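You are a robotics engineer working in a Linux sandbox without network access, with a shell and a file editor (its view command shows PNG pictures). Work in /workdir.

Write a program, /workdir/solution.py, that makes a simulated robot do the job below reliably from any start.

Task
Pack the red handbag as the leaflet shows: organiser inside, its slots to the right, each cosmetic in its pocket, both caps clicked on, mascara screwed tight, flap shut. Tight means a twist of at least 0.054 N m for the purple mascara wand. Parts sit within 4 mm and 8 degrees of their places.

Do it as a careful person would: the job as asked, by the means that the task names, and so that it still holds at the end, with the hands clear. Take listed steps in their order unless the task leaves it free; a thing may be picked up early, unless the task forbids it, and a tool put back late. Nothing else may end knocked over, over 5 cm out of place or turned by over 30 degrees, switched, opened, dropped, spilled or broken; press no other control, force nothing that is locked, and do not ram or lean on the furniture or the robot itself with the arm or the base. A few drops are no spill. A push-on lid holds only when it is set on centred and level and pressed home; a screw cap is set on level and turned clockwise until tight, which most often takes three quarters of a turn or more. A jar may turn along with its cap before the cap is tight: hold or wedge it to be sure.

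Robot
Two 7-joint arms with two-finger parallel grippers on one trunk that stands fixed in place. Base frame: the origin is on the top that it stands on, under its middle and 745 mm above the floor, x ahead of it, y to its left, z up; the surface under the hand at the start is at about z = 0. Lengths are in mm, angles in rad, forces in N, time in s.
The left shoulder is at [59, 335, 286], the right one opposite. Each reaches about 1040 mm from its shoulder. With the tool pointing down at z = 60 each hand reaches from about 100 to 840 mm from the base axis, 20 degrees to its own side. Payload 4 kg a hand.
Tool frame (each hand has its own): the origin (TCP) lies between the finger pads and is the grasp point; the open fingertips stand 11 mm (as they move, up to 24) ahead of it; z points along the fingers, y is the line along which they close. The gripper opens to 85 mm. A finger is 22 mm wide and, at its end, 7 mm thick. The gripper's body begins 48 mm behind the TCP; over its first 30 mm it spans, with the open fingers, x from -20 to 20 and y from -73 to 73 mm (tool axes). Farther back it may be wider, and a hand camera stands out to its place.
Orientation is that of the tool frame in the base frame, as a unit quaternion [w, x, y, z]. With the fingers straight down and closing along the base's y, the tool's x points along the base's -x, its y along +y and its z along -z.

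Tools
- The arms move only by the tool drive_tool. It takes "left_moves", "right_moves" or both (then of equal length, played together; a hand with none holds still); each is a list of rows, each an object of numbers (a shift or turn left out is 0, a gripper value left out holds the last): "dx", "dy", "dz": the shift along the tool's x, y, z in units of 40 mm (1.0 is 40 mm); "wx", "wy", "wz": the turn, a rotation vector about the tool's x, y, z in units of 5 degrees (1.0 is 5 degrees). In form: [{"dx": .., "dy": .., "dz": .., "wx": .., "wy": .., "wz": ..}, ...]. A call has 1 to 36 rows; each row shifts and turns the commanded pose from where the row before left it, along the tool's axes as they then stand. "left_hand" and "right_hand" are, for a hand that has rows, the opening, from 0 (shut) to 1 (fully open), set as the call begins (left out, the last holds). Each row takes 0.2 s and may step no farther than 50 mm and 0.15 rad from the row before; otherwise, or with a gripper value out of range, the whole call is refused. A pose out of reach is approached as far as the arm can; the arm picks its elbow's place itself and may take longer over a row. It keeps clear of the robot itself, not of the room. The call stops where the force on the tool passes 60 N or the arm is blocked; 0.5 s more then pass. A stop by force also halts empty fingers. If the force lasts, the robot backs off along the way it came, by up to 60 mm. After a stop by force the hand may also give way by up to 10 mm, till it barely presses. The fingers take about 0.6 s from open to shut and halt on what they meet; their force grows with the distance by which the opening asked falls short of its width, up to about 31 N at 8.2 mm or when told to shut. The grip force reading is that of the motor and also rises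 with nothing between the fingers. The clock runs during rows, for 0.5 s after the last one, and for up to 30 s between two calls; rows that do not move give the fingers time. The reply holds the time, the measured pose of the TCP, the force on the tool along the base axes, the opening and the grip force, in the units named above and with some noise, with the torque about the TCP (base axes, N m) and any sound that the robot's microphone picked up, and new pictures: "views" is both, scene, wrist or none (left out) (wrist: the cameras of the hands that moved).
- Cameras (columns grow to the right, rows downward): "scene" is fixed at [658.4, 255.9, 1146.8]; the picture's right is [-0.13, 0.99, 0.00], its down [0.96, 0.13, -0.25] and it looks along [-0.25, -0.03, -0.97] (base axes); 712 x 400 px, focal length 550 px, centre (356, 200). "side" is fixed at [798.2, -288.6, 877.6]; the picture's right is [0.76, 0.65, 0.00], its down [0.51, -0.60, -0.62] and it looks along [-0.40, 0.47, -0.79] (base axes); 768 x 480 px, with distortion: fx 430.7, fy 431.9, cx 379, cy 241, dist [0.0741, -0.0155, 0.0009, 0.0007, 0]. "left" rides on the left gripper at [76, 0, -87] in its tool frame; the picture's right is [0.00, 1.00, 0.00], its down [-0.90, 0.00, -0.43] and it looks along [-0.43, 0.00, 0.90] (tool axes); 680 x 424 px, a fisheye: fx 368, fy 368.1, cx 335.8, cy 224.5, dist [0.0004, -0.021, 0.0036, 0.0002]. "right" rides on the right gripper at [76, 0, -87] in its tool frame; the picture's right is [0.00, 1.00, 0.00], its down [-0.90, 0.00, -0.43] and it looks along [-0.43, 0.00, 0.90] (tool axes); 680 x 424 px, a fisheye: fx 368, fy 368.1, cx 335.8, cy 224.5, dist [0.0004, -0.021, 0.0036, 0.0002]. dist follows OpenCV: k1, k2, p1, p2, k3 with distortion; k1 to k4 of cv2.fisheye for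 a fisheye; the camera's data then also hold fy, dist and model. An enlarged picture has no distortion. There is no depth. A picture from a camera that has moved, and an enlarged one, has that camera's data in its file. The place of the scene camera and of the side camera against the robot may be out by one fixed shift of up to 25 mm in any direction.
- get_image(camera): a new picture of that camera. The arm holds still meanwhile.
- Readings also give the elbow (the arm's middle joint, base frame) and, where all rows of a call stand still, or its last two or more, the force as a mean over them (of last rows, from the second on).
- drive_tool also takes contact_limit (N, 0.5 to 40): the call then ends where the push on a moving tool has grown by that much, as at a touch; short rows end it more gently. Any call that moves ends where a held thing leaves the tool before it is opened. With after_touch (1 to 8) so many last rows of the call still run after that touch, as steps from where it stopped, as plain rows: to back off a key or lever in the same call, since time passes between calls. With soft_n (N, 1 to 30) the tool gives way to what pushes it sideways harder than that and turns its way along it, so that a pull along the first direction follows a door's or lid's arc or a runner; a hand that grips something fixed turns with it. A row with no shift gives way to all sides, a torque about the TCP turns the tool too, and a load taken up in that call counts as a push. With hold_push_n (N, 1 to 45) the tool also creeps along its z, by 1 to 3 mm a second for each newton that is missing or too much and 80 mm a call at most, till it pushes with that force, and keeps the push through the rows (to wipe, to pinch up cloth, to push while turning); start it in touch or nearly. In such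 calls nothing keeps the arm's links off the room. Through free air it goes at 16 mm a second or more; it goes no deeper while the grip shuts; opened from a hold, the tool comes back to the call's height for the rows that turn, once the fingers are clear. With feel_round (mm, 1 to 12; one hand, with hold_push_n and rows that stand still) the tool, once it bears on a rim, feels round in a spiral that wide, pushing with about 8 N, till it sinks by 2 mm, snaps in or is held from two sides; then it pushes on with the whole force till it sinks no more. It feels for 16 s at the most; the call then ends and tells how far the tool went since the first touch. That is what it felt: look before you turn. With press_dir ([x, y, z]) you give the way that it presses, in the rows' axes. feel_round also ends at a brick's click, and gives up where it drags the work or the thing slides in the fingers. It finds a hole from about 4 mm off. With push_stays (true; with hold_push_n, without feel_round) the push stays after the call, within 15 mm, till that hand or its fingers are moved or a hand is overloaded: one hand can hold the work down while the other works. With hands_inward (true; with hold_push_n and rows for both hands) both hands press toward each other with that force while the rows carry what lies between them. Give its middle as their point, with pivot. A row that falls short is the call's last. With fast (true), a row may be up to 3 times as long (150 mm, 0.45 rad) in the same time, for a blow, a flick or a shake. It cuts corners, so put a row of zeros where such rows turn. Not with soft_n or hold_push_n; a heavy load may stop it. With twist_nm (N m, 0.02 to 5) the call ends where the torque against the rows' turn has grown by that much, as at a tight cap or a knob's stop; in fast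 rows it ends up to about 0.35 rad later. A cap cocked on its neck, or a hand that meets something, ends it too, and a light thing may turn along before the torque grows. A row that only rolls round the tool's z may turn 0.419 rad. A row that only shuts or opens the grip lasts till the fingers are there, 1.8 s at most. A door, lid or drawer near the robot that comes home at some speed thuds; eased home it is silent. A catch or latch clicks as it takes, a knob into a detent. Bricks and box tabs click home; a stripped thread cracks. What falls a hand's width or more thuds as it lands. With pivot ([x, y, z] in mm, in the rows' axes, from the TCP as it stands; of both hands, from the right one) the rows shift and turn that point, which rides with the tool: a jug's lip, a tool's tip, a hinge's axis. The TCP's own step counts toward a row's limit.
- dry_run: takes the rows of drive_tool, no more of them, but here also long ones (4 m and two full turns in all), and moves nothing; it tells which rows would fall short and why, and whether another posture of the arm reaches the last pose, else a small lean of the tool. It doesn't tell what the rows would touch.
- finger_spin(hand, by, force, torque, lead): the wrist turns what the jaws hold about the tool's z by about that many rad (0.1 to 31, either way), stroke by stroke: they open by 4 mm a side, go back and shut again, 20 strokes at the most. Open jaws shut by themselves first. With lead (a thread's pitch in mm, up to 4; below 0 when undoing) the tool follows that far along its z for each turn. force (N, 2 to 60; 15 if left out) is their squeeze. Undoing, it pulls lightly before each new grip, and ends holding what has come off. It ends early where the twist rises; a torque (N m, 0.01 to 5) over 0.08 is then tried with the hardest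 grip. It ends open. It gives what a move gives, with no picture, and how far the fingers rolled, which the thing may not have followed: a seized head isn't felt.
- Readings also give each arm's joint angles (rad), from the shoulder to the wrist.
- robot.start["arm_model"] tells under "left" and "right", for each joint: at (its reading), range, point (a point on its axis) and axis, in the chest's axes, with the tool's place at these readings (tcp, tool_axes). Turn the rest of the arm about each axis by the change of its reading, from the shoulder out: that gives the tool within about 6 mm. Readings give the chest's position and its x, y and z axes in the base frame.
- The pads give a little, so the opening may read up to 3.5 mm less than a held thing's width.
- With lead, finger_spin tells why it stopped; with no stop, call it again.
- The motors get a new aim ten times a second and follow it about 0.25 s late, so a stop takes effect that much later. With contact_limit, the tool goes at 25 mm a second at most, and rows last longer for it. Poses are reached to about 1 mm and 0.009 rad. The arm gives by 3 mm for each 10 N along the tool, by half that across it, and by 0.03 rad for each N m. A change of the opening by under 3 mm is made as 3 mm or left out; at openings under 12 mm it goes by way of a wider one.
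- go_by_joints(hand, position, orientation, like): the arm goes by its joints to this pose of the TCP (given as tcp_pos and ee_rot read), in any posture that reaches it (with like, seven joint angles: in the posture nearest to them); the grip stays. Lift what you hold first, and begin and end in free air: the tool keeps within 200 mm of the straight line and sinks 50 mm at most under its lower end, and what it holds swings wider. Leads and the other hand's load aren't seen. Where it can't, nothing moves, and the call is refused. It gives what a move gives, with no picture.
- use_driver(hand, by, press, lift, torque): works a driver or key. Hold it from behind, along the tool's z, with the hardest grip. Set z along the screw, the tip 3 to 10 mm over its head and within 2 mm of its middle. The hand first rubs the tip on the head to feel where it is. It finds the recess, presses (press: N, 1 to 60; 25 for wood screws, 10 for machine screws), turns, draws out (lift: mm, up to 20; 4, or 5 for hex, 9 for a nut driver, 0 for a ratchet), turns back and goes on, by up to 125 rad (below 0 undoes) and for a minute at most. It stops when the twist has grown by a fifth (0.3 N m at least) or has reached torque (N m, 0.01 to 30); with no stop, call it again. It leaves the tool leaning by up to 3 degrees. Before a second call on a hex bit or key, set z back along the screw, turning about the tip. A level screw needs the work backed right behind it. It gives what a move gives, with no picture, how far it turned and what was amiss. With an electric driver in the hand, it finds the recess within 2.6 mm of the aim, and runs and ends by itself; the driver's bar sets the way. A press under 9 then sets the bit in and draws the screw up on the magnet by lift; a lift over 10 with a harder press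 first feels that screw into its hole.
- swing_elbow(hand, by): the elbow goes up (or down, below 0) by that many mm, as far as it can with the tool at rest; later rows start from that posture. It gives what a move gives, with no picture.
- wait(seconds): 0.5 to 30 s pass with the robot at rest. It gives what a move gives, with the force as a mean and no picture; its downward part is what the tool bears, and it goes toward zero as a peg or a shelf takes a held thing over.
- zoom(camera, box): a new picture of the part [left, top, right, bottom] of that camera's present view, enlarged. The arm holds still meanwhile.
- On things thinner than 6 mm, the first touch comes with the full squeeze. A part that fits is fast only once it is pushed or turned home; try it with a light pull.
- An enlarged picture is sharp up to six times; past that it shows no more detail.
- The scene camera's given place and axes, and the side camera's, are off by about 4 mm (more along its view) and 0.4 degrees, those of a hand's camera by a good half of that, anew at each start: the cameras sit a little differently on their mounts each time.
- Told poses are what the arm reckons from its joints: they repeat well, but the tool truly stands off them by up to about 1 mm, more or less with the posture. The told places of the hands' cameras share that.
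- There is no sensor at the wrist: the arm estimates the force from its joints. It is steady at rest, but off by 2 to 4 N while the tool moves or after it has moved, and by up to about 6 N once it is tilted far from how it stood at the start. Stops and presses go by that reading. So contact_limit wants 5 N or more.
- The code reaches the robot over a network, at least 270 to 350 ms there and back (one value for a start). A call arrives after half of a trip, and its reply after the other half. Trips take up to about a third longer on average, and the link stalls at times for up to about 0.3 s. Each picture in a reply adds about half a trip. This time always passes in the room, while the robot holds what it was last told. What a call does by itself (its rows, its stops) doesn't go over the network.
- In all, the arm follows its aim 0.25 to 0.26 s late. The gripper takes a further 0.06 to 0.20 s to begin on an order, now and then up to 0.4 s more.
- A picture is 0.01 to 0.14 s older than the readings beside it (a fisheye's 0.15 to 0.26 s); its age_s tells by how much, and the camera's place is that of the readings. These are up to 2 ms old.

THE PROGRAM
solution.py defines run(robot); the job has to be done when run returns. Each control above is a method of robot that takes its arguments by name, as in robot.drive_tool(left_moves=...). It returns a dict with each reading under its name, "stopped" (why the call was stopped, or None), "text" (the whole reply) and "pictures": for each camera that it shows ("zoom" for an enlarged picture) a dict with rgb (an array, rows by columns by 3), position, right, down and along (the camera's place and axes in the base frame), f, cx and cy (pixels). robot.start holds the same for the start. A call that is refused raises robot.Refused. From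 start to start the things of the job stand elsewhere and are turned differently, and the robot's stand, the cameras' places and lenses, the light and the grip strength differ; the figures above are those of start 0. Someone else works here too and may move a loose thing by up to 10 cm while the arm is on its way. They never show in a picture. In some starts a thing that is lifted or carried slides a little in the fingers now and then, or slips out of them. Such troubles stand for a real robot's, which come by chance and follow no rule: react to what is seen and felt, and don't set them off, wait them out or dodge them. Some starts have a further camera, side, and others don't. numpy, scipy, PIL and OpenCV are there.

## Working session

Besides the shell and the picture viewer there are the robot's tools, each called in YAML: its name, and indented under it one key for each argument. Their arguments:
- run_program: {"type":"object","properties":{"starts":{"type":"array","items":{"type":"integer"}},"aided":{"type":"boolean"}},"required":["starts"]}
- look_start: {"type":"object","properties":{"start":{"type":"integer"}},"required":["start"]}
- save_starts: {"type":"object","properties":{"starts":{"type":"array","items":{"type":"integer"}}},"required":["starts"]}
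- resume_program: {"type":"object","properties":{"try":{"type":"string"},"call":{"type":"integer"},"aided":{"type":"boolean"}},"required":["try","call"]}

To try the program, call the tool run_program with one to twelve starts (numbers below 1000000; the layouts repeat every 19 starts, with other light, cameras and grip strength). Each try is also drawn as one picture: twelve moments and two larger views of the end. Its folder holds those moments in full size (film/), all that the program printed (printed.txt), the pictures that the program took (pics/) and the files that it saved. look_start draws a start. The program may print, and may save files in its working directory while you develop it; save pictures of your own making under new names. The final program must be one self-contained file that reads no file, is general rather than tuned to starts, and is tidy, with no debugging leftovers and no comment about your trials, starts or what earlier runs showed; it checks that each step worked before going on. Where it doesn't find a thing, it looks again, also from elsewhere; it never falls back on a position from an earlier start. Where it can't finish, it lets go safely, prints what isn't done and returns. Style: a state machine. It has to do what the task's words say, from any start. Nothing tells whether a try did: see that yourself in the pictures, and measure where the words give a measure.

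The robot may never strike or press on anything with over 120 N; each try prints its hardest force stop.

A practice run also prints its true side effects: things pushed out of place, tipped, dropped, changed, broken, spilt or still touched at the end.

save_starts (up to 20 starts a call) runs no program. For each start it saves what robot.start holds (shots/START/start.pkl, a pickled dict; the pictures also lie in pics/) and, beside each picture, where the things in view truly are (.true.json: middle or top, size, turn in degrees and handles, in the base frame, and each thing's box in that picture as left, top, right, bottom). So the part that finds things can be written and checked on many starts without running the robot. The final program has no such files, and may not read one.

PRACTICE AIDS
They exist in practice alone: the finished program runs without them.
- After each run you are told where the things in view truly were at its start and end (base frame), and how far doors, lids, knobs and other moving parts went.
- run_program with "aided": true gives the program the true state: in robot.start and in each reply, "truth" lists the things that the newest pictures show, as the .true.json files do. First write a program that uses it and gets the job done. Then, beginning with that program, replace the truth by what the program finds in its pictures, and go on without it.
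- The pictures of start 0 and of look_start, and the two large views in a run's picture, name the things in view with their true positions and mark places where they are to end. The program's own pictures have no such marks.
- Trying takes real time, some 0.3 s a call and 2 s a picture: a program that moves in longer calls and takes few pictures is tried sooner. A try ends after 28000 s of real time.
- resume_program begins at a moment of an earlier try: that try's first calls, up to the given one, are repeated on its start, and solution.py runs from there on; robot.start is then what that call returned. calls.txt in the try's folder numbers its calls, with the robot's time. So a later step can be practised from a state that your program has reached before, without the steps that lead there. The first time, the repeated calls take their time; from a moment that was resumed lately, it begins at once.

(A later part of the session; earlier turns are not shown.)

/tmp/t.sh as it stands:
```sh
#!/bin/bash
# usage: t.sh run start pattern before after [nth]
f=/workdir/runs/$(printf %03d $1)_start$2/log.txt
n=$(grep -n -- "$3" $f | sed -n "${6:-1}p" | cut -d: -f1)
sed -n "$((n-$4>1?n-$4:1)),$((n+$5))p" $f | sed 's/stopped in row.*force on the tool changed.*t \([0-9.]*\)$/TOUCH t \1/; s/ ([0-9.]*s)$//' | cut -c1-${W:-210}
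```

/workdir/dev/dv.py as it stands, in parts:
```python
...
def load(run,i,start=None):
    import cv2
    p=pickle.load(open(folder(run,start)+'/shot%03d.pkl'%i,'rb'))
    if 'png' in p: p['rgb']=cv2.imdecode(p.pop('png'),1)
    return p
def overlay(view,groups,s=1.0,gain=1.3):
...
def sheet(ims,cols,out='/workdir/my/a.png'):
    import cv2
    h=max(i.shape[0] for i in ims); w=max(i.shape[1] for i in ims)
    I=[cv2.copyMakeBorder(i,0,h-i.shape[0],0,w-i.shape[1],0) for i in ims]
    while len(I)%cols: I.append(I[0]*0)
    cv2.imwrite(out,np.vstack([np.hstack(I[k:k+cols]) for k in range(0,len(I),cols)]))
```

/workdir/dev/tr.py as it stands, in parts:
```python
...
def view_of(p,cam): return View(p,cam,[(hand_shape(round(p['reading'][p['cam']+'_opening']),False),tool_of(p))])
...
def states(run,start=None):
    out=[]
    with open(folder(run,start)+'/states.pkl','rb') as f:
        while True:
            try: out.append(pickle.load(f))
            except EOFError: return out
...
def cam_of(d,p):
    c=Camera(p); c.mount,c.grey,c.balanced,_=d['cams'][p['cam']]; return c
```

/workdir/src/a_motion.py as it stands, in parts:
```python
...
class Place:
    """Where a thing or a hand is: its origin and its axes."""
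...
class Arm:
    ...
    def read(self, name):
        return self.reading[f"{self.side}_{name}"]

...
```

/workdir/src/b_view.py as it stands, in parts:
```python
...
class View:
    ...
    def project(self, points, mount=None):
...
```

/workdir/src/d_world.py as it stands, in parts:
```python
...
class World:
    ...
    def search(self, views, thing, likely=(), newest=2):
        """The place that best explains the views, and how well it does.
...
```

run_program:
  starts: [96,100,101,102,103,104,105,106,107,108,109,110]
  aided: true

```text
start 96: the program ran to its end; ended at 701 s after 364 calls; force stops 0; side effects: none; picture: runs/047_start96/film.png
truly, at the start (base frame, mm): red handbag middle [374.0, 303.0, 80.0], turned 89.0 degrees; beige organiser middle [263.0, 48.0, 72.0], turned 89.0 degrees; gold lipstick middle [381.0, -27.0, 46.0], turned 89.0 degrees; purple mascara middle [383.0, 43.0, 41.0], turned 89.0 degrees; teal perfume spray middle [385.0, 113.0, 50.0], turned 89.0 degrees; orange serum bottle middle [439.0, 502.0, 69.0], turned 89.0 degrees; pink highlighter carton middle [329.0, 524.0, 46.0], turned 89.0 degrees; black blusher compact middle [331.0, 604.0, 40.0], turned 89.0 degrees; gold lipstick cap middle [461.0, -29.0, 31.0], turned 89.0 degrees; purple mascara wand middle [463.0, 41.0, 70.0], turned 89.0 degrees; teal perfume cap middle [464.0, 111.0, 35.0], turned 89.0 degrees; red handbag flap middle [264.0, 306.0, 163.0], turned to 172.0 degrees (shut 0.0, open 172.0); steel wand stand middle [463.0, 41.0, 49.0], turned 89.0 degrees; white work board middle [364.0, 303.0, 11.0], turned 89.0 degrees
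truly, at the end (base frame, mm): red handbag middle [374.0, 303.0, 80.0], turned 89.0 degrees; beige organiser middle [374.0, 304.0, 78.0], turned 88.0 degrees; gold lipstick middle [371.0, 207.0, 71.0], turned 123.0 degrees; purple mascara middle [373.0, 240.0, 66.0], turned -168.0 degrees; teal perfume spray middle [373.0, 272.0, 75.0], turned 88.0 degrees; orange serum bottle middle [439.0, 502.0, 69.0], turned 89.0 degrees; pink highlighter carton middle [329.0, 524.0, 46.0], turned 89.0 degrees; black blusher compact middle [338.0, 572.0, 28.0], turned 142.0 degrees; gold lipstick cap middle [371.0, 207.0, 90.0], turned 103.0 degrees; purple mascara wand middle [373.0, 240.0, 91.0], turned 167.0 degrees; teal perfume cap middle [373.0, 272.0, 109.0], turned 88.0 degrees; red handbag flap middle [264.0, 306.0, 163.0], turned to 172.0 degrees (shut 0.0, open 172.0); handbag leaflet middle [3.0, 657.0, 133.0], turned 100.0 degrees
truly, parts that move: red handbag flap turns from 0 (shut) to 172 (open) degrees: 172 at the start, 172 to 172 on the way, 172 at the end
grasp: the organiser slipped out of the fingers
grasp: the mascara wand slipped out of the fingers
grasp: the blusher compact slipped out of the fingers
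grasp: no hand can get at the blusher compact
grasp: no hand can get at the blusher compact
grasp: no hand can get at the blusher compact
grasp: no hand can get at the blusher compact
grasp: no hand can get at the blusher compact
grasp: no hand can get at the blusher compact
grasp: no hand can get at the blusher compact
Not done: blusher compact, highlighter carton, serum, flap.

start 100: the program ran to its end; ended at 959 s after 455 calls; force stops 0; side effects: none; picture: runs/047_start100/film.png
truly, at the start (base frame, mm): red handbag middle [368.0, 296.0, 80.0], turned 91.0 degrees; beige organiser middle [270.0, 36.0, 72.0], turned 91.0 degrees; gold lipstick middle [192.0, 40.0, 36.0], turned -35.0 degrees; purple mascara middle [390.0, 37.0, 41.0], turned 91.0 degrees; teal perfume spray middle [138.0, 142.0, 11.0], turned 78.0 degrees; orange serum bottle middle [423.0, 498.0, 69.0], turned 91.0 degrees; pink highlighter carton middle [312.0, 515.0, 46.0], turned 91.0 degrees; black blusher compact middle [310.0, 595.0, 40.0], turned 91.0 degrees; gold lipstick cap middle [472.0, -31.0, 31.0], turned 91.0 degrees; purple mascara wand middle [470.0, 39.0, 70.0], turned 91.0 degrees; teal perfume cap middle [468.0, 109.0, 35.0], turned 91.0 degrees; steel wand stand middle [470.0, 39.0, 49.0], turned 91.0 degrees; red handbag flap middle [258.0, 293.0, 163.0], turned to 172.0 degrees (shut 0.0, open 172.0); white work board middle [358.0, 296.0, 11.0], turned 91.0 degrees
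truly, at the end (base frame, mm): red handbag middle [369.0, 296.0, 80.0], turned 92.0 degrees; beige organiser middle [369.0, 297.0, 78.0], turned 92.0 degrees; gold lipstick middle [372.0, 201.0, 71.0], turned 14.0 degrees; purple mascara middle [371.0, 233.0, 66.0], turned -33.0 degrees; teal perfume spray middle [370.0, 265.0, 75.0], turned -8.0 degrees; orange serum bottle middle [367.0, 330.0, 82.0], turned 92.0 degrees; pink highlighter carton middle [366.0, 366.0, 71.0], turned 91.0 degrees; black blusher compact middle [366.0, 398.0, 65.0], turned 92.0 degrees; gold lipstick cap middle [372.0, 201.0, 90.0], turned 123.0 degrees; purple mascara wand middle [371.0, 233.0, 91.0], turned -87.0 degrees; teal perfume cap middle [370.0, 265.0, 108.0], turned 91.0 degrees; red handbag flap middle [389.0, 297.0, 126.0], turned to -0.0 degrees (shut 0.0, open 172.0); handbag leaflet middle [-3.0, 679.0, 133.0], turned 97.0 degrees
truly, parts that move: red handbag flap turns from 0 (shut) to 172 (open) degrees: 172 at the start, -0 to 172 on the way, -0 at the end
The handbag is packed and shut.

start 101: the program ran to its end; ended at 734 s after 367 calls; force stops 0; side effects: none; picture: runs/047_start101/film.png
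truly, at the start (base frame, mm): red handbag middle [347.0, 312.0, 80.0], turned 86.0 degrees; beige organiser middle [225.0, 61.0, 72.0], turned 86.0 degrees; gold lipstick middle [446.0, -86.0, 36.0], turned -36.0 degrees; purple mascara middle [345.0, 51.0, 41.0], turned 86.0 degrees; teal perfume spray middle [514.0, 305.0, 40.0], turned -71.0 degrees; orange serum bottle middle [420.0, 507.0, 69.0], turned 86.0 degrees; pink highlighter carton middle [312.0, 535.0, 46.0], turned 86.0 degrees; black blusher compact middle [317.0, 614.0, 40.0], turned 86.0 degrees; gold lipstick cap middle [420.0, -24.0, 31.0], turned 86.0 degrees; purple mascara wand middle [424.0, 46.0, 70.0], turned 86.0 degrees; teal perfume cap middle [429.0, 116.0, 35.0], turned 86.0 degrees; steel wand stand middle [424.0, 46.0, 49.0], turned 86.0 degrees; red handbag flap middle [237.0, 319.0, 163.0], turned to 172.0 degrees (shut 0.0, open 172.0); white work board middle [337.0, 312.0, 11.0], turned 86.0 degrees
truly, at the end (base frame, mm): red handbag middle [348.0, 312.0, 80.0], turned 86.0 degrees; beige organiser middle [349.0, 314.0, 78.0], turned 86.0 degrees; gold lipstick middle [343.0, 217.0, 71.0], turned -16.0 degrees; purple mascara middle [345.0, 250.0, 66.0], turned -169.0 degrees; teal perfume spray middle [347.0, 283.0, 75.0], turned -69.0 degrees; orange serum bottle middle [351.0, 347.0, 82.0], turned 86.0 degrees; pink highlighter carton middle [354.0, 383.0, 71.0], turned 86.0 degrees; black blusher compact middle [356.0, 414.0, 65.0], turned 87.0 degrees; gold lipstick cap middle [343.0, 217.0, 90.0], turned 100.0 degrees; purple mascara wand middle [345.0, 250.0, 91.0], turned 176.0 degrees; teal perfume cap middle [347.0, 283.0, 108.0], turned 86.0 degrees;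 red handbag flap middle [368.0, 310.0, 126.0], turned to -0.0 degrees (shut 0.0, open 172.0); handbag leaflet middle [-37.0, 626.0, 133.0], turned 92.0 degrees
truly, parts that move: red handbag flap turns from 0 (shut) to 172 (open) degrees: 172 at the start, -0 to 172 on the way, -0 at the end
The handbag is packed and shut.

start 102: the program ran to its end; ended at 774 s after 388 calls; force stops 0; side effects: none; picture: runs/047_start102/film.png
truly, at the start (base frame, mm): red handbag middle [355.0, 301.0, 80.0], turned 88.0 degrees; beige organiser middle [239.0, 47.0, 72.0], turned 88.0 degrees; gold lipstick middle [516.0, 202.0, 36.0], turned 77.0 degrees; purple mascara middle [359.0, 41.0, 41.0], turned 88.0 degrees; teal perfume spray middle [362.0, 110.0, 50.0], turned 88.0 degrees; orange serum bottle middle [423.0, 498.0, 69.0], turned 88.0 degrees; pink highlighter carton middle [314.0, 523.0, 46.0], turned 88.0 degrees; black blusher compact middle [317.0, 603.0, 40.0], turned 88.0 degrees; gold lipstick cap middle [467.0, -111.0, 10.0], turned -64.0 degrees; purple mascara wand middle [439.0, 37.0, 70.0], turned 88.0 degrees; teal perfume cap middle [442.0, 107.0, 35.0], turned 88.0 degrees; steel wand stand middle [439.0, 37.0, 49.0], turned 88.0 degrees; red handbag flap middle [245.0, 305.0, 163.0], turned to 172.0 degrees (shut 0.0, open 172.0); white work board middle [345.0, 301.0, 11.0], turned 88.0 degrees
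truly, at the end (base frame, mm): red handbag middle [355.0, 301.0, 80.0], turned 88.0 degrees; beige organiser middle [357.0, 301.0, 78.0], turned 87.0 degrees; gold lipstick middle [352.0, 204.0, 71.0], turned 75.0 degrees; purple mascara middle [354.0, 237.0, 66.0], turned -154.0 degrees; teal perfume spray middle [356.0, 269.0, 75.0], turned 100.0 degrees; orange serum bottle middle [359.0, 335.0, 82.0], turned 87.0 degrees; pink highlighter carton middle [361.0, 371.0, 71.0], turned 87.0 degrees; black blusher compact middle [362.0, 402.0, 65.0], turned 86.0 degrees; gold lipstick cap middle [352.0, 204.0, 90.0], turned 124.0 degrees; purple mascara wand middle [354.0, 237.0, 91.0], turned -169.0 degrees; teal perfume cap middle [356.0, 269.0, 108.0], turned 88.0 degrees; red handbag flap middle [376.0, 300.0, 126.0], turned to -0.0 degrees (shut 0.0, open 172.0); handbag leaflet middle [-5.0, 634.0, 133.0], turned 74.0 degrees
truly, parts that move: red handbag flap turns from 0 (shut) to 172 (open) degrees: 172 at the start, -0 to 172 on the way, -0 at the end
The handbag is packed and shut.

start 103: the program ran to its end; ended at 690 s after 371 calls; force stops 0; side effects: none; picture: runs/047_start103/film.png
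truly, at the start (base frame, mm): red handbag middle [343.0, 310.0, 80.0], turned 86.0 degrees; beige organiser middle [221.0, 59.0, 72.0], turned 86.0 degrees; gold lipstick middle [336.0, -21.0, 46.0], turned 86.0 degrees; purple mascara middle [340.0, 49.0, 41.0], turned 86.0 degrees; teal perfume spray middle [345.0, 119.0, 50.0], turned 86.0 degrees; orange serum bottle middle [417.0, 505.0, 69.0], turned 86.0 degrees; pink highlighter carton middle [308.0, 533.0, 46.0], turned 86.0 degrees; black blusher compact middle [314.0, 612.0, 40.0], turned 86.0 degrees; gold lipstick cap middle [415.0, -26.0, 31.0], turned 86.0 degrees; purple mascara wand middle [420.0, 44.0, 70.0], turned 86.0 degrees; teal perfume cap middle [425.0, 114.0, 35.0], turned 86.0 degrees; red handbag flap middle [233.0, 317.0, 163.0], turned to 172.0 degrees (shut 0.0, open 172.0); steel wand stand middle [420.0, 44.0, 49.0], turned 86.0 degrees; white work board middle [333.0, 310.0, 11.0], turned 86.0 degrees
truly, at the end (base frame, mm): red handbag middle [344.0, 310.0, 80.0], turned 86.0 degrees; beige organiser middle [344.0, 310.0, 78.0], turned 86.0 degrees; gold lipstick middle [337.0, 214.0, 71.0], turned 120.0 degrees; purple mascara middle [340.0, 246.0, 66.0], turned -167.0 degrees; teal perfume spray middle [342.0, 279.0, 75.0], turned 86.0 degrees; orange serum bottle middle [346.0, 343.0, 82.0], turned 86.0 degrees; pink highlighter carton middle [350.0, 379.0, 71.0], turned 86.0 degrees; black blusher compact middle [352.0, 410.0, 65.0], turned 86.0 degrees; gold lipstick cap middle [337.0, 214.0, 90.0], turned 101.0 degrees; purple mascara wand middle [340.0, 246.0, 91.0], turned -179.0 degrees; teal perfume cap middle [342.0, 279.0, 108.0], turned 86.0 degrees; red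 handbag flap middle [364.0, 308.0, 126.0], turned to -0.0 degrees (shut 0.0, open 172.0); handbag leaflet middle [-21.0, 662.0, 133.0], turned 91.0 degrees
truly, parts that move: red handbag flap turns from 0 (shut) to 172 (open) degrees: 172 at the start, -0 to 172 on the way, -0 at the end
The handbag is packed and shut.

start 104: the program ran to its end; ended at 770 s after 402 calls; force stops 0; side effects: none; picture: runs/047_start104/film.png
truly, at the start (base frame, mm): red handbag middle [313.0, 305.0, 80.0], turned 89.0 degrees; beige organiser middle [201.0, 49.0, 72.0], turned 89.0 degrees; gold lipstick middle [320.0, -25.0, 46.0], turned 89.0 degrees; purple mascara middle [321.0, 45.0, 41.0], turned 89.0 degrees; teal perfume spray middle [323.0, 115.0, 50.0], turned 89.0 degrees; orange serum bottle middle [374.0, 504.0, 69.0], turned 89.0 degrees; pink highlighter carton middle [265.0, 526.0, 46.0], turned 89.0 degrees; black blusher compact middle [266.0, 606.0, 40.0], turned 89.0 degrees; gold lipstick cap middle [454.0, -90.0, 9.0], turned -81.0 degrees; purple mascara wand middle [401.0, 43.0, 70.0], turned 89.0 degrees; teal perfume cap middle [403.0, 113.0, 35.0], turned 89.0 degrees; red handbag flap middle [203.0, 308.0, 163.0], turned to 172.0 degrees (shut 0.0, open 172.0); white work board middle [301.0, 305.0, 11.0], turned 89.0 degrees
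truly, at the end (base frame, mm): red handbag middle [314.0, 305.0, 80.0], turned 88.0 degrees; beige organiser middle [316.0, 305.0, 78.0], turned 88.0 degrees; gold lipstick middle [313.0, 208.0, 71.0], turned 119.0 degrees; purple mascara middle [314.0, 241.0, 66.0], turned 84.0 degrees; teal perfume spray middle [315.0, 273.0, 75.0], turned 89.0 degrees; orange serum bottle middle [318.0, 338.0, 82.0], turned 89.0 degrees; pink highlighter carton middle [319.0, 373.0, 71.0], turned 87.0 degrees; black blusher compact middle [320.0, 406.0, 65.0], turned 88.0 degrees; gold lipstick cap middle [313.0, 208.0, 90.0], turned -10.0 degrees; purple mascara wand middle [314.0, 241.0, 91.0], turned 46.0 degrees; teal perfume cap middle [315.0, 273.0, 108.0], turned 89.0 degrees; red handbag flap middle [335.0, 305.0, 126.0], turned to -0.0 degrees (shut 0.0, open 172.0)
truly, parts that move: red handbag flap turns from 0 (shut) to 172 (open) degrees: 172 at the start, -0 to 172 on the way, -0 at the end
The handbag is packed and shut.

start 105: the program ran to its end; ended at 762 s after 383 calls; force stops 0; side effects: none; picture: runs/047_start105/film.png
truly, at the start (base frame, mm): red handbag middle [437.0, 191.0, 80.0], turned 44.0 degrees; beige organiser middle [178.0, 87.0, 72.0], turned 44.0 degrees; gold lipstick middle [210.0, -49.0, 46.0], turned 44.0 degrees; purple mascara middle [260.0, -1.0, 41.0], turned 44.0 degrees; teal perfume spray middle [300.0, 313.0, 40.0], turned -170.0 degrees; orange serum bottle middle [622.0, 287.0, 69.0], turned 44.0 degrees; pink highlighter carton middle [560.0, 380.0, 46.0], turned 44.0 degrees; black blusher compact middle [617.0, 435.0, 40.0], turned 44.0 degrees; gold lipstick cap middle [265.0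, -107.0, 31.0], turned 44.0 degrees; purple mascara wand middle [316.0, -58.0, 70.0], turned 44.0 degrees; teal perfume cap middle [366.0, -10.0, 35.0], turned 44.0 degrees; red handbag flap middle [360.0, 270.0, 163.0], turned to 172.0 degrees (shut 0.0, open 172.0); steel wand stand middle [316.0, -58.0, 49.0], turned 44.0 degrees; handbag leaflet middle [289.0, 597.0, 133.0], turned 50.0 degrees; white work board middle [430.0, 198.0, 11.0], turned 44.0 degrees
truly, at the end (base frame, mm): red handbag middle [437.0, 191.0, 80.0], turned 44.0 degrees; beige organiser middle [438.0, 190.0, 78.0], turned 44.0 degrees; gold lipstick middle [369.0, 124.0, 71.0], turned 44.0 degrees; purple mascara middle [393.0, 146.0, 66.0], turned 147.0 degrees; teal perfume spray middle [416.0, 169.0, 75.0], turned -12.0 degrees; orange serum bottle middle [463.0, 213.0, 82.0], turned 44.0 degrees; pink highlighter carton middle [488.0, 237.0, 71.0], turned 44.0 degrees; black blusher compact middle [510.0, 260.0, 65.0], turned 44.0 degrees; gold lipstick cap middle [369.0, 124.0, 90.0], turned 44.0 degrees; purple mascara wand middle [393.0, 146.0, 91.0], turned 148.0 degrees; teal perfume cap middle [416.0, 169.0, 108.0], turned 43.0 degrees; handbag leaflet middle [289.0, 597.0, 133.0], turned 50.0 degrees
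truly, parts that move: red handbag flap turns from 0 (shut) to 172 (open) degrees: 172 at the start, -0 to 172 on the way, -0 at the end
The handbag is packed and shut.

start 106: the program ran to its end; ended at 697 s after 347 calls; force stops 0; side effects: none; picture: runs/047_start106/film.png
truly, at the start (base frame, mm): red handbag middle [337.0, 303.0, 80.0], turned 86.0 degrees; beige organiser middle [215.0, 53.0, 72.0], turned 86.0 degrees; gold lipstick middle [473.0, -77.0, 36.0], turned 103.0 degrees; purple mascara middle [335.0, 43.0, 41.0], turned 86.0 degrees; teal perfume spray middle [340.0, 113.0, 50.0], turned 86.0 degrees; orange serum bottle middle [411.0, 499.0, 69.0], turned 86.0 degrees; pink highlighter carton middle [302.0, 526.0, 46.0], turned 86.0 degrees; black blusher compact middle [308.0, 606.0, 40.0], turned 86.0 degrees; gold lipstick cap middle [410.0, -33.0, 31.0], turned 86.0 degrees; purple mascara wand middle [415.0, 37.0, 70.0], turned 86.0 degrees; teal perfume cap middle [420.0, 107.0, 35.0], turned 86.0 degrees; red handbag flap middle [228.0, 310.0, 163.0], turned to 172.0 degrees (shut 0.0, open 172.0); white work board middle [327.0, 304.0, 11.0], turned 86.0 degrees; steel wand stand middle [415.0, 37.0, 49.0], turned 86.0 degrees
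truly, at the end (base frame, mm): red handbag middle [339.0, 303.0, 80.0], turned 86.0 degrees; beige organiser middle [341.0, 302.0, 78.0], turned 86.0 degrees; gold lipstick middle [335.0, 207.0, 71.0], turned 118.0 degrees; purple mascara middle [337.0, 239.0, 66.0], turned -170.0 degrees; teal perfume spray middle [339.0, 271.0, 75.0], turned 84.0 degrees; orange serum bottle middle [344.0, 335.0, 82.0], turned 86.0 degrees; pink highlighter carton middle [346.0, 372.0, 71.0], turned 86.0 degrees; black blusher compact middle [348.0, 403.0, 65.0], turned 87.0 degrees; gold lipstick cap middle [335.0, 207.0, 90.0], turned 100.0 degrees; purple mascara wand middle [337.0, 239.0, 91.0], turned 151.0 degrees; teal perfume cap middle [339.0, 271.0, 108.0], turned 85.0 degrees; red handbag flap middle [359.0, 302.0, 126.0], turned to -0.0 degrees (shut 0.0, open 172.0); handbag leaflet middle [-35.0, 609.0, 133.0], turned 86.0 degrees
truly, parts that move: red handbag flap turns from 0 (shut) to 172 (open) degrees: 172 at the start, -0 to 172 on the way, -0 at the end
The handbag is packed and shut.

start 107: the program ran to its end; ended at 799 s after 403 calls; force stops 0; side effects: none; picture: runs/047_start107/film.png
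truly, at the start (base frame, mm): red handbag middle [360.0, 290.0, 80.0], turned 90.0 degrees; beige organiser middle [255.0, 32.0, 72.0], turned 90.0 degrees; gold lipstick middle [403.0, -101.0, 36.0], turned 13.0 degrees; purple mascara middle [375.0, 30.0, 41.0], turned 90.0 degrees; teal perfume spray middle [375.0, 100.0, 50.0], turned 90.0 degrees; orange serum bottle middle [420.0, 490.0, 69.0], turned 90.0 degrees; pink highlighter carton middle [310.0, 510.0, 46.0], turned 90.0 degrees; black blusher compact middle [310.0, 590.0, 40.0], turned 90.0 degrees; gold lipstick cap middle [528.0, -66.0, 10.0], turned 32.0 degrees; purple mascara wand middle [455.0, 30.0, 70.0], turned 90.0 degrees; teal perfume cap middle [455.0, 100.0, 35.0], turned 90.0 degrees; steel wand stand middle [455.0, 30.0, 49.0], turned 90.0 degrees; red handbag flap middle [250.0, 290.0, 163.0], turned to 172.0 degrees (shut 0.0, open 172.0); white work board middle [350.0, 290.0, 11.0], turned 90.0 degrees
truly, at the end (base frame, mm): red handbag middle [361.0, 290.0, 80.0], turned 90.0 degrees; beige organiser middle [362.0, 291.0, 78.0], turned 90.0 degrees; gold lipstick middle [362.0, 195.0, 71.0], turned 41.0 degrees; purple mascara middle [362.0, 227.0, 66.0], turned -157.0 degrees; teal perfume spray middle [361.0, 259.0, 75.0], turned 79.0 degrees; orange serum bottle middle [363.0, 325.0, 82.0], turned 82.0 degrees; pink highlighter carton middle [362.0, 360.0, 71.0], turned 90.0 degrees; black blusher compact middle [362.0, 391.0, 65.0], turned 91.0 degrees; gold lipstick cap middle [362.0, 195.0, 90.0], turned -68.0 degrees; purple mascara wand middle [362.0, 227.0, 91.0], turned 163.0 degrees; teal perfume cap middle [361.0, 259.0, 108.0], turned 90.0 degrees; handbag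 leaflet middle [6.0, 642.0, 133.0], turned 97.0 degrees; red handbag flap middle [381.0, 290.0, 126.0], turned to -0.0 degrees (shut 0.0, open 172.0)
truly, parts that move: red handbag flap turns from 0 (shut) to 172 (open) degrees: 172 at the start, -0 to 172 on the way, -0 at the end
The handbag is packed and shut.

start 108: the program ran to its end; ended at 898 s after 430 calls; force stops 0; side effects: none; picture: runs/047_start108/film.png
truly, at the start (base frame, mm): red handbag middle [360.0, 290.0, 80.0], turned 90.0 degrees; beige organiser middle [255.0, 32.0, 72.0], turned 90.0 degrees; gold lipstick middle [472.0, -101.0, 36.0], turned 47.0 degrees; purple mascara middle [375.0, 30.0, 41.0], turned 90.0 degrees; teal perfume spray middle [177.0, 55.0, 40.0], turned -115.0 degrees; orange serum bottle middle [420.0, 490.0, 69.0], turned 90.0 degrees; pink highlighter carton middle [310.0, 510.0, 46.0], turned 90.0 degrees; black blusher compact middle [310.0, 590.0, 40.0], turned 90.0 degrees; gold lipstick cap middle [525.0, -61.0, 9.0], turned 6.0 degrees; purple mascara wand middle [455.0, 30.0, 70.0], turned 90.0 degrees; teal perfume cap middle [455.0, 100.0, 35.0], turned 90.0 degrees; steel wand stand middle [455.0, 30.0, 49.0], turned 90.0 degrees; red handbag flap middle [250.0, 290.0, 163.0], turned to 172.0 degrees (shut 0.0, open 172.0); white work board middle [350.0, 290.0, 11.0], turned 90.0 degrees
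truly, at the end (base frame, mm): red handbag middle [361.0, 289.0, 80.0], turned 90.0 degrees; beige organiser middle [362.0, 290.0, 78.0], turned 90.0 degrees; gold lipstick middle [362.0, 194.0, 71.0], turned 79.0 degrees; purple mascara middle [363.0, 226.0, 66.0], turned -131.0 degrees; teal perfume spray middle [362.0, 259.0, 75.0], turned -118.0 degrees; orange serum bottle middle [363.0, 322.0, 82.0], turned 89.0 degrees; pink highlighter carton middle [363.0, 358.0, 71.0], turned 90.0 degrees; black blusher compact middle [363.0, 390.0, 65.0], turned 90.0 degrees; gold lipstick cap middle [362.0, 194.0, 90.0], turned -22.0 degrees; purple mascara wand middle [363.0, 226.0, 91.0], turned -172.0 degrees; teal perfume cap middle [362.0, 259.0, 108.0], turned 80.0 degrees; red handbag flap middle [381.0, 289.0, 126.0], turned to -0.0 degrees (shut 0.0, open 172.0); handbag leaflet middle [-24.0, 667.0, 133.0], turned 71.0 degrees
truly, parts that move: red handbag flap turns from 0 (shut) to 172 (open) degrees: 172 at the start, -0 to 172 on the way, -0 at the end
set_down: the lipstick cap slipped out of the fingers
The handbag is packed and shut.

start 109: the program ran to its end; ended at 371 s after 132 calls; force stops 0; side effects: none; picture: runs/047_start109/film.png
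truly, at the start (base frame, mm): red handbag middle [376.0, 329.0, 80.0], turned 89.0 degrees; beige organiser middle [267.0, 73.0, 72.0], turned 89.0 degrees; gold lipstick middle [385.0, -1.0, 46.0], turned 89.0 degrees; purple mascara middle [387.0, 69.0, 41.0], turned 89.0 degrees; teal perfume spray middle [492.0, -70.0, 40.0], turned 2.0 degrees; orange serum bottle middle [439.0, 528.0, 69.0], turned 89.0 degrees; pink highlighter carton middle [329.0, 550.0, 46.0], turned 89.0 degrees; black blusher compact middle [330.0, 630.0, 40.0], turned 89.0 degrees; gold lipstick cap middle [465.0, -2.0, 31.0], turned 89.0 degrees; purple mascara wand middle [467.0, 68.0, 70.0], turned 89.0 degrees; teal perfume cap middle [468.0, 138.0, 35.0], turned 89.0 degrees; red handbag flap middle [266.0, 331.0, 163.0], turned to 172.0 degrees (shut 0.0, open 172.0); white work board middle [366.0, 329.0, 11.0], turned 89.0 degrees; steel wand stand middle [467.0, 68.0, 49.0], turned 89.0 degrees
truly, at the end (base frame, mm): red handbag middle [376.0, 329.0, 80.0], turned 89.0 degrees; beige organiser middle [279.0, 158.0, 72.0], turned 89.0 degrees; gold lipstick middle [385.0, -1.0, 46.0], turned 89.0 degrees; purple mascara middle [387.0, 69.0, 41.0], turned 89.0 degrees; teal perfume spray middle [492.0, -70.0, 40.0], turned 2.0 degrees; orange serum bottle middle [439.0, 528.0, 69.0], turned 89.0 degrees; pink highlighter carton middle [329.0, 550.0, 46.0], turned 89.0 degrees; black blusher compact middle [330.0, 630.0, 40.0], turned 89.0 degrees; gold lipstick cap middle [465.0, -2.0, 31.0], turned 89.0 degrees; purple mascara wand middle [467.0, 68.0, 70.0], turned 89.0 degrees; teal perfume cap middle [468.0, 138.0, 35.0], turned 89.0 degrees; red handbag flap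 middle [266.0, 331.0, 163.0], turned to 172.0 degrees (shut 0.0, open 172.0); handbag leaflet middle [14.0, 658.0, 133.0], turned 102.0 degrees
truly, parts that move: red handbag flap turns from 0 (shut) to 172 (open) degrees: 172 at the start, 172 to 172 on the way, 172 at the end
grasp: the organiser is no longer where it was
grasp: the organiser is not between the fingers
grasp: the organiser is not between the fingers
grasp: the organiser is not between the fingers
grasp: the organiser is not between the fingers
grasp: the organiser is not between the fingers
grasp: the organiser is not between the fingers
grasp: the organiser is not between the fingers
Not done: organiser, perfume, mascara, lipstick, perfume cap, lipstick cap, mascara wand, blusher compact, highlighter carton, serum, flap.

start 110: the program ran to its end; ended at 804 s after 402 calls; force stops 0; side effects: none; picture: runs/047_start110/film.png
truly, at the start (base frame, mm): red handbag middle [315.0, 306.0, 80.0], turned 92.0 degrees; beige organiser middle [218.0, 45.0, 72.0], turned 92.0 degrees; gold lipstick middle [340.0, -23.0, 46.0], turned 92.0 degrees; purple mascara middle [338.0, 47.0, 41.0], turned 92.0 degrees; teal perfume spray middle [105.0, 89.0, 11.0], turned -106.0 degrees; orange serum bottle middle [369.0, 508.0, 69.0], turned 92.0 degrees; pink highlighter carton middle [258.0, 525.0, 46.0], turned 92.0 degrees; black blusher compact middle [256.0, 605.0, 40.0], turned 92.0 degrees; gold lipstick cap middle [420.0, -20.0, 31.0], turned 92.0 degrees; purple mascara wand middle [418.0, 50.0, 70.0], turned 92.0 degrees; teal perfume cap middle [416.0, 120.0, 35.0], turned 92.0 degrees; red handbag flap middle [205.0, 303.0, 163.0], turned to 172.0 degrees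 (shut 0.0, open 172.0); white work board middle [305.0, 306.0, 11.0], turned 92.0 degrees
truly, at the end (base frame, mm): red handbag middle [316.0, 307.0, 80.0], turned 91.0 degrees; beige organiser middle [317.0, 305.0, 78.0], turned 92.0 degrees; gold lipstick middle [321.0, 209.0, 71.0], turned 125.0 degrees; purple mascara middle [319.0, 242.0, 66.0], turned -148.0 degrees; teal perfume spray middle [319.0, 274.0, 75.0], turned -167.0 degrees; orange serum bottle middle [316.0, 339.0, 82.0], turned 92.0 degrees; pink highlighter carton middle [316.0, 374.0, 71.0], turned 92.0 degrees; black blusher compact middle [314.0, 406.0, 65.0], turned 91.0 degrees; gold lipstick cap middle [321.0, 209.0, 90.0], turned 122.0 degrees; purple mascara wand middle [319.0, 242.0, 91.0], turned 173.0 degrees; teal perfume cap middle [319.0, 274.0, 108.0], turned 90.0 degrees; red handbag flap middle [337.0, 307.0, 126.0], turned to -0.0 degrees (shut 0.0, open 172.0)
truly, parts that move: red handbag flap turns from 0 (shut) to 172 (open) degrees: 172 at the start, -0 to 172 on the way, -0 at the end
The handbag is packed and shut.
```

```bash
cd /workdir; W=230 /tmp/t.sh 47 109 "no longer where" 8 48
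```

```text
    refit perfume cap [466.5 137.5  35. ] -1.0 share 0.40 moved [0.8 2.3 0. ] TRUE [468.0, 138.0, 35.0] 89.0 t0 ov026
    refit perfume cap [469.1 137.6  35. ] -1.0 share 0.37 moved [ 0.3 -2.   0. ] TRUE [468.0, 138.0, 35.0] 89.0 t0 ov027
== CHOOSE organiser call 17 t 40.3
== GRASP organiser call 17 t 40.3
    plan organiser left cost 0.00 direct True tcp [266.  73. 118.] psi -1 axis [ 0.  0. -1.] open 24 out 1 landing None
 #18 drive l 19 {'left_hand': 0.28} [266.4, 73.2, 188.2] F [0.6, -1.0, -0.2] op 24.4 E [98, 248, 697]   t 47.0
 #19 shot 8 left 
    refit organiser [268.2  72.6  72. ] -1.2 share 0.05 moved [ 1.8 -0.4  0. ] TRUE [279.0, 158.0, 72.0] 88.0 t0 ov028
!! TROUBLE the organiser is no longer where it was
== RECOVER organiser call 19 t 47.0
== FIND organiser call 19 t 47.0
 #20 drive l 5 {'left_hand': 1.0} [220.4, 74.2, 335.2] F [0.0, -0.5, -0.7] op 84.8 E [61, 376, 704]   t 49.4
 #21 shot 9 left 
    search organiser -> organiser [280.7 158.2  72. ] -1.8 0.85 TRUE [279.0, 158.0, 72.0] 88.0 t0
 #22 drive l 9 {'left_hand': 1.0} [354.6, 223.8, 224.8] F [-0.4, 0.5, -0.4] op 84.8 E [96, 287, 703]   t 53.2
 #23 shot 10 left 
 #24 drive l 11 {'left_hand': 1.0} [136.3, 52.5, 204.2] F [1.4, -0.2, 0.1] op 84.8 E [66, 332, 707]   t 57.0
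 #25 shot 11 left 
    search organiser -> organiser [278.2 157.5  72. ] -1.8 0.88 TRUE [279.0, 158.0, 72.0] 88.0 t0
    refit organiser [279.1 157.3  72. ] -2.3 share 0.61 moved [ 0.9 -0.2  0. ] TRUE [279.0, 158.0, 72.0] 88.0 t0 ov029
== GRASP organiser call 25 t 57.0
    plan organiser left cost 2.91 direct False tcp [279. 157. 119.] psi 88 axis [ 0.  0. -1.] open 58 out 3 landing organiser [281.7 111.4  72. ] -81.1
 #26 drive l 19 {'left_hand': 0.68} [279.4, 157.5, 189.4] F [-1.1, -1.2, -0.8] op 58.0 E [81, 290, 704]   t 70.3
 #27 shot 12 left 
    refit organiser [278.9 157.7  72. ] -1.7 share 0.93 moved [-0.2  0.3  0. ] TRUE [279.0, 158.0, 72.0] 88.0 t0 ov030
 #28 drive l 4  [278.7, 157.5, 148.9] F [-0.6, -0.2, -1.2] op 58.0 E [98, 252, 698]   t 72.4
 #29 drive l 9 {'contact_limit': 6.0} [278.6, 158.0, 119.5] F [-0.8, -0.1, -0.8] op 58.0 E [116, 226, 690]   t 75.0
 #30 drive l 1 {'left_hand': 0.0} [278.8, 158.0, 119.6] F [-0.8, 0.5, -0.4] op 38.0 E [116, 226, 690]   t 77.0
 #31 drive l 1 {'left_hand': 0.64} [278.8, 158.0, 119.5] F [-1.2, -0.9, -0.6] op 54.0 E [116, 226, 690]   t 78.2
!! TROUBLE the organiser is not between the fingers
== RECOVER organiser call 31 t 78.2
 #32 drive l 5  [278.9, 157.9, 170.4] F [-1.5, 1.0, -1.5] op 54.0 E [88, 273, 702]   t 80.0
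== FIND organiser call 32 t 80.0
 #33 drive l 2  [278.7, 157.6, 184.1] F [-0.8, -0.1, -2.4] op 54.0 E [83, 285, 704]   t 81.3
 #34 drive l 7 {'left_hand': 1.0} [277.8, 111.5, 335.1] F [0.7, -0.6, -0.6] op 85.2 E [75, 253, 699]   t 83.6
 #35 shot 13 left 
    search organiser -> organiser [278.6 158.8  72. ] -1.8 0.90 TRUE [279.0, 158.0, 72.0] 88.0 t0
 #36 drive l 7 {'left_hand': 1.0} [431.2, 183.1, 205.6] F [1.6, -0.1, -0.7] op 85.2 E [173, 163, 655]   t 86.8
 #37 shot 14 left 
 #38 drive l 36 {'left_hand': 1.0} [218.2, 28.1, 195.4] F [2.0, -1.4, -0.7] op 85.2 E [295, 204, 611]   t 95.8
 #39 drive l 5 {'left_hand': 1.0} [190.0, 17.9, 197.5] F [0.2, 0.0, 0.6] op 85.2 E [324, 198, 586]   t 97.6
 #40 swing l 0 {'by': 300.0} [189.8, 18.1, 197.6] F [-0.4, -0.5, -0.4] op 85.2 E [225, 158, 633]  left hand out of reach, approached as far as the arm can: row 1 t 99.9
 #41 shot 15 left 
    search organiser -> organiser [278.  158.3  72. ] -1.7 0.87 TRUE [279.0, 158.0, 72.0] 88.0 t0
    refit organiser [279.5 157.3  72. ] -1.8 share 0.71 moved [ 1.5 -1.   0. ] TRUE [279.0, 158.0, 72.0] 88.0 t0 ov031
== GRASP organiser call 41 t 99.9
    plan organiser left cost 3.11 direct False tcp [280. 157. 119.] psi -92 axis [ 0.  0. -1.] open 58 out 3 landing organiser [281.7 111.4  72. ] -61.1
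 #42 drive l 21 {'left_hand': 0.68} [279.8, 157.2, 189.2] F [-1.1, -1.5, -1.5] op 58.0 E [91, 305, 705]   t 117.4
 #43 shot 16 left 
    refit organiser [279.  157.3  72. ] -1.7 share 0.90 moved [-0.6  0.   0. ] TRUE [279.0, 158.0, 72.0] 88.0 t0 ov032
 #44 drive l 3  [278.5, 157.4, 149.3] F [-1.3, 0.6, -0.2] op 58.0 E [114, 275, 699]   t 119.3
 #45 drive l 9 {'contact_limit': 6.0} [279.2, 157.7, 119.7] F [0.2, 0.0, -2.1] op 58.0 E [136, 253, 692]   t 121.9
 #46 drive l 1 {'left_hand': 0.0} [279.6, 157.2, 119.6] F [-0.1, -0.7, -2.2] op 38.0 E [138, 252, 692]   t 123.3
 #47 drive l 1 {'left_hand': 0.64} [279.6, 157.2, 119.5] F [0.1, -0.6, -2.3] op 54.0 E [138, 252, 692]   t 124.6
!! TROUBLE the organiser is not between the fingers
== RECOVER organiser call 47 t 124.6
 #48 drive l 5  [279.2, 157.9, 169.9] F [-0.6, 0.0, -0.8] op 54.0 E [102, 290, 703]   t 126.4
```

```bash
cd /workdir; W=230 /tmp/t.sh 47 96 "blusher compact slipped" 10 30; cat /tmp/sh.py
```

```text
    plan blusher compact left cost 0.18 direct True tcp [333. 601.  78.] psi -91 axis [ 0.  0. -1.] open 58 out 1 landing None
 #287 drive l 21 {'left_hand': 0.68} [332.2, 601.9, 183.4] F [-0.3, -1.4, 2.0] op 58.0 E [41, 594, 613]   t 547.6
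 #288 swing l 0 {'by': 300.0} [331.8, 602.1, 183.9] F [0.6, 0.0, 1.6] op 58.0 E [113, 472, 679]  left hand out of reach, approached as far as the arm can: row 1 t 550.0
 #289 drive l 2  [332.8, 600.1, 148.3] F [-1.0, -2.1, 1.4] op 58.0 E [126, 492, 669]   t 551.2
 #290 shot 43 left 
    refit blusher compact [331.1 604.8  40. ] -1.9 share 0.87 moved [-2.3 -1.4  0. ] TRUE [331.0, 604.0, 40.0] 89.0 t0 ov079
 #291 drive l 4  [331.3, 600.6, 108.1] F [0.0, -1.6, 1.7] op 58.0 E [140, 520, 653]   t 553.4
 #292 drive l 9 {'contact_limit': 6.0} [331.5, 599.8, 78.1] F [-0.2, -1.0, 2.2] op 58.0 E [157, 534, 641]   t 556.0
 #293 drive l 1 {'left_hand': 0.0} [331.2, 599.8, 78.9] F [0.4, -0.3, 1.3] op 44.0 E [157, 534, 641]   t 557.9
 #294 drive l 8  [330.6, 599.2, 202.8] F [0.4, -2.4, 0.6] op 0.0 E [106, 459, 684] stopped in row 7 (left hand): the held thing left the tool; the commanded pose is now the measured one stopped in row 7 (left hand): the held thing
!! TROUBLE the blusher compact slipped out of the fingers
== RECOVER blusher compact call 294 t 560.0
== FIND blusher compact call 294 t 560.0
 #295 drive l 7 {'left_hand': 1.0} [332.1, 650.6, 333.6] F [0.5, -1.5, 0.9] op 85.2 E [105, 527, 655]   t 562.4
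 #296 shot 44 left 
    search blusher compact -> blusher compact [339.2 570.6  28. ] LY -40 0.76 TRUE [338.0, 572.0, 28.0] 142.0 t90
 #297 drive l 7 {'left_hand': 1.0} [479.5, 540.8, 180.2] F [0.0, -0.5, 1.2] op 85.2 E [209, 500, 641]   t 565.8
 #298 shot 45 left 
 #299 drive l 9 {'left_hand': 1.0} [212.6, 693.7, 179.7] F [-0.4, -0.4, 0.2] op 85.2 E [40, 626, 585]   t 569.4
 #300 drive l 2  [213.2, 694.0, 153.3] F [-1.1, -1.4, 0.7] op 85.2 E [31, 639, 570]   t 570.6
 #301 shot 46 left 
    search blusher compact -> blusher compact [340.5 560.1  28. ] LY 50 0.62 TRUE [338.0, 572.0, 28.0] 142.0 t90
    refit blusher compact [339.9 560.2  28. ] LY 51 share 0.25 moved [-0.1 -0.3  0. ] TRUE [338.0, 572.0, 28.0] 142.0 t90 ov080
== GRASP blusher compact call 301 t 570.6
    plan none
!! TROUBLE no hand can get at the blusher compact
== RECOVER blusher compact call 301 t 570.6
 #302 drive l 5  [210.9, 714.2, 187.7] F [1.1, -0.9, -0.8] op 85.2 E [30, 638, 572]   t 574.0
== FIND blusher compact call 302 t 574.0
 #303 drive l 7 {'left_hand': 1.0} [331.4, 582.2, 334.5] F [-0.3, -0.5, 0.3] op 85.2 E [91, 498, 671]   t 576.5
 #304 shot 47 left 
    search blusher compact -> blusher compact [339.  570.9  28. ] LY -40 0.72 TRUE [338.0, 572.0, 28.0] 142.0 t90
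 #305 drive l 7 {'left_hand': 1.0} [483.3, 537.5, 180.1] F [-0.3, 0.1, 1.1] op 85.2 E [205, 514, 636]   t 580.3
 #306 shot 48 left 
 #307 drive l 36 {'left_hand': 1.0} [267.4, 696.5, 182.4] F [1.5, -1.4, 0.6] op 85.2 E [144, 551, 634]   t 589.4
 #308 drive l 3 {'left_hand': 1.0} [253.5, 700.9, 179.2] F [1.8, -2.4, 1.7] op 85.2 E [150, 546, 636]   t 590.8
 #309 drive l 2  [255.0, 699.7, 161.6] F [0.5, -2.3, 1.8] op 85.2 E [153, 557, 628]   t 592.0
 #310 shot 49 left 
    search blusher compact -> blusher compact [338.5 570.4  28. ] LY -37 0.69 TRUE [338.0, 572.0, 28.0] 142.0 t90
    refit blusher compact [337.5 571.5  28. ] LY -40 share 0.50 moved [0.1 2.4 0. ] TRUE [338.0, 572.0, 28.0] 142.0 t90 ov081
== GRASP blusher compact call 310 t 592.0
import sys,cv2; sys.path.insert(0,'/workdir/dev')
from dv import *
a=sys.argv[1].split(':'); d=folder(int(a[0]),a[1] if len(a)>1 else None)
ims=[cv2.imread(d+'/ov%03d.jpg'%int(i)) for i in sys.argv[3:]]
c=int(sys.argv[2]); w=1500//c
sheet([cv2.resize(i,None,fx=min(w/i.shape[1],700/i.shape[0]),fy=min(w/i.shape[1],700/i.shape[0]),interpolation=cv2.INTER_AREA) for i in ims],c)
```

```bash
cd /workdir; cat > /tmp/o2.py <<'E'
exec(open('/workdir/dev/tr.py').read())
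S=states(47,109); ims=[]
d=[x for x in S if x['state']=='recover'][1]
pl=Place(*d['places']['organiser'])
for i in (11,14,12):
    p=load(47,i,109); v=view_of(p,cam_of(d,p))
    pts=[]
    for hx in (19,22):
        for z in (DECK,100):
            pts+= [[sx*hx,sy*5,z] for sx in(-1,1) for sy in (-1,1)]
    pts=pl.out(np.array(pts,float))
    im=overlay(v,[],2.0); px=(v.project(pts)+.5)*2-.5
    for k,(x,y) in enumerate(px): cv2.circle(im,(int(x),int(y)),3,(0,255,0) if k<8 else (0,0,255),-1)
    c=px.mean(0).astype(int); r=250
    im=cv2.copyMakeBorder(im,r,r,r,r,0)[c[1]:c[1]+2*r,c[0]:c[0]+2*r]
    ims.append(im)
sheet(ims,3)
print(DECK)
E
python3 /tmp/o2.py
```

```text
35.0
```

View /workdir/my/a.png

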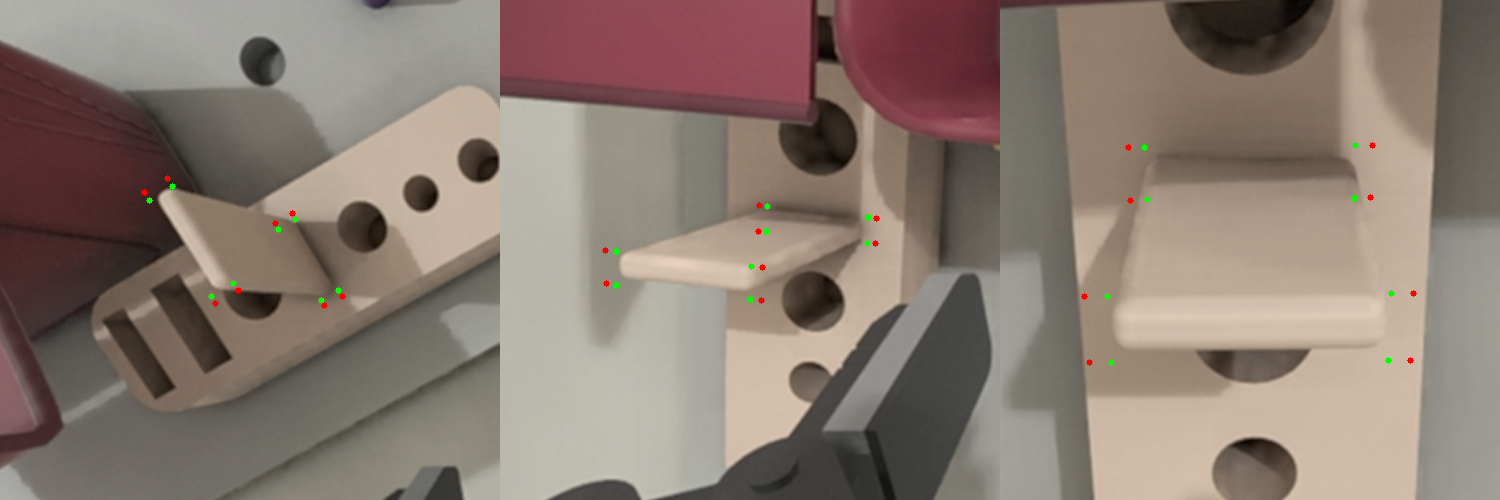

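```bash
cd /workdir; cat > /tmp/o3.py <<'E'
import glob,re,collections
R=collections.defaultdict(list)
for f in glob.glob('/workdir/runs/0[34]*/log.txt'):
    st=None;op=None
    for l in open(f):
        if l.startswith('=='): st=l.split()[1]; th=' '.join(l.split()[2:-4])
        m=re.search(r'plan .* open (\d+)',l)
        if m: op=m.group(1)
        if st=='GRASP' and "_hand': 0.0}" in l and 'drive' in l:
            R[th].append(round(float(re.search(r' op ([\d.]+)',l).group(1))))
for k,v in R.items(): print(k,dict(collections.Counter(v)))
E
python3 /tmp/o3.py; sed -n 1,119p src/c_models.py | grep -n "class\|def " ; sed -n '/^class Turned/,/def outline/p;/^class Slab/,/def outline/p' src/c_models.py
```

```text
organiser {8: 81, 66: 1, 0: 1, 38: 7}
perfume {23: 82, 22: 19}
mascara {16: 68, 15: 5}
lipstick {14: 59, 13: 12, 19: 3, 18: 3}
perfume cap {23: 69, 0: 5, 22: 2}
lipstick cap {42: 23, 19: 93, 18: 17, 41: 1}
mascara wand {16: 70}
blusher compact {44: 69, 45: 1, 12: 1}
highlighter carton {16: 67}
serum {19: 68, 28: 2}
10:class Solid:
13:    def __init__(self, half, low, high, corner=0.0, colour=None, at=(0.0, 0.0), frame=Place(np.zeros(3))):
18:    def distance(self, q):
24:    def crossing(self, eye, rays):
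31:    def skin(self, spacing):
41:def disc(radius, low, high, colour=None, at=(0.0, 0.0)):
45:class Thing:
54:    def __init__(self, name, colour, solids):
62:    def distance(self, q):
65:    def entries(self, eye, rays):
69:    def skin(self):
73:class Turned(Thing):
76:    def __init__(self, name, colour, sections, grip, turn, hollow=None):
81:    def outline(self, eye):
103:class Slab(Thing):
106:    def __init__(self, name, colour, half, length, rounding=0.0, holds=()):
110:    def outline(self, eye):
class Turned(Thing):
    """A round thing, as sections (from, to, radius at from, radius at to, colour) along its axis."""

    def __init__(self, name, colour, sections, grip, turn, hollow=None):
        super().__init__(name, colour, [disc((r0 + r1) / 2, z0, z1, tint) for z0, z1, r0, r1, tint in sections])
        self.sections, self.hollow = sections, hollow
        self.holds = [(grip * UP, turn, 2 * max(min(r0, r1) for _, z1, r0, r1, _ in sections if z1 > grip))]

    def outline(self, eye):
class Slab(Thing):
    """A flat box with rounded edges that stands on its side, long along its x."""

    def __init__(self, name, colour, half, length, rounding=0.0, holds=()):
        super().__init__(name, colour, [Solid(half, 0.0, length, rounding, colour)])
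        self.rounding, self.holds = rounding, holds

    def outline(self, eye):
```

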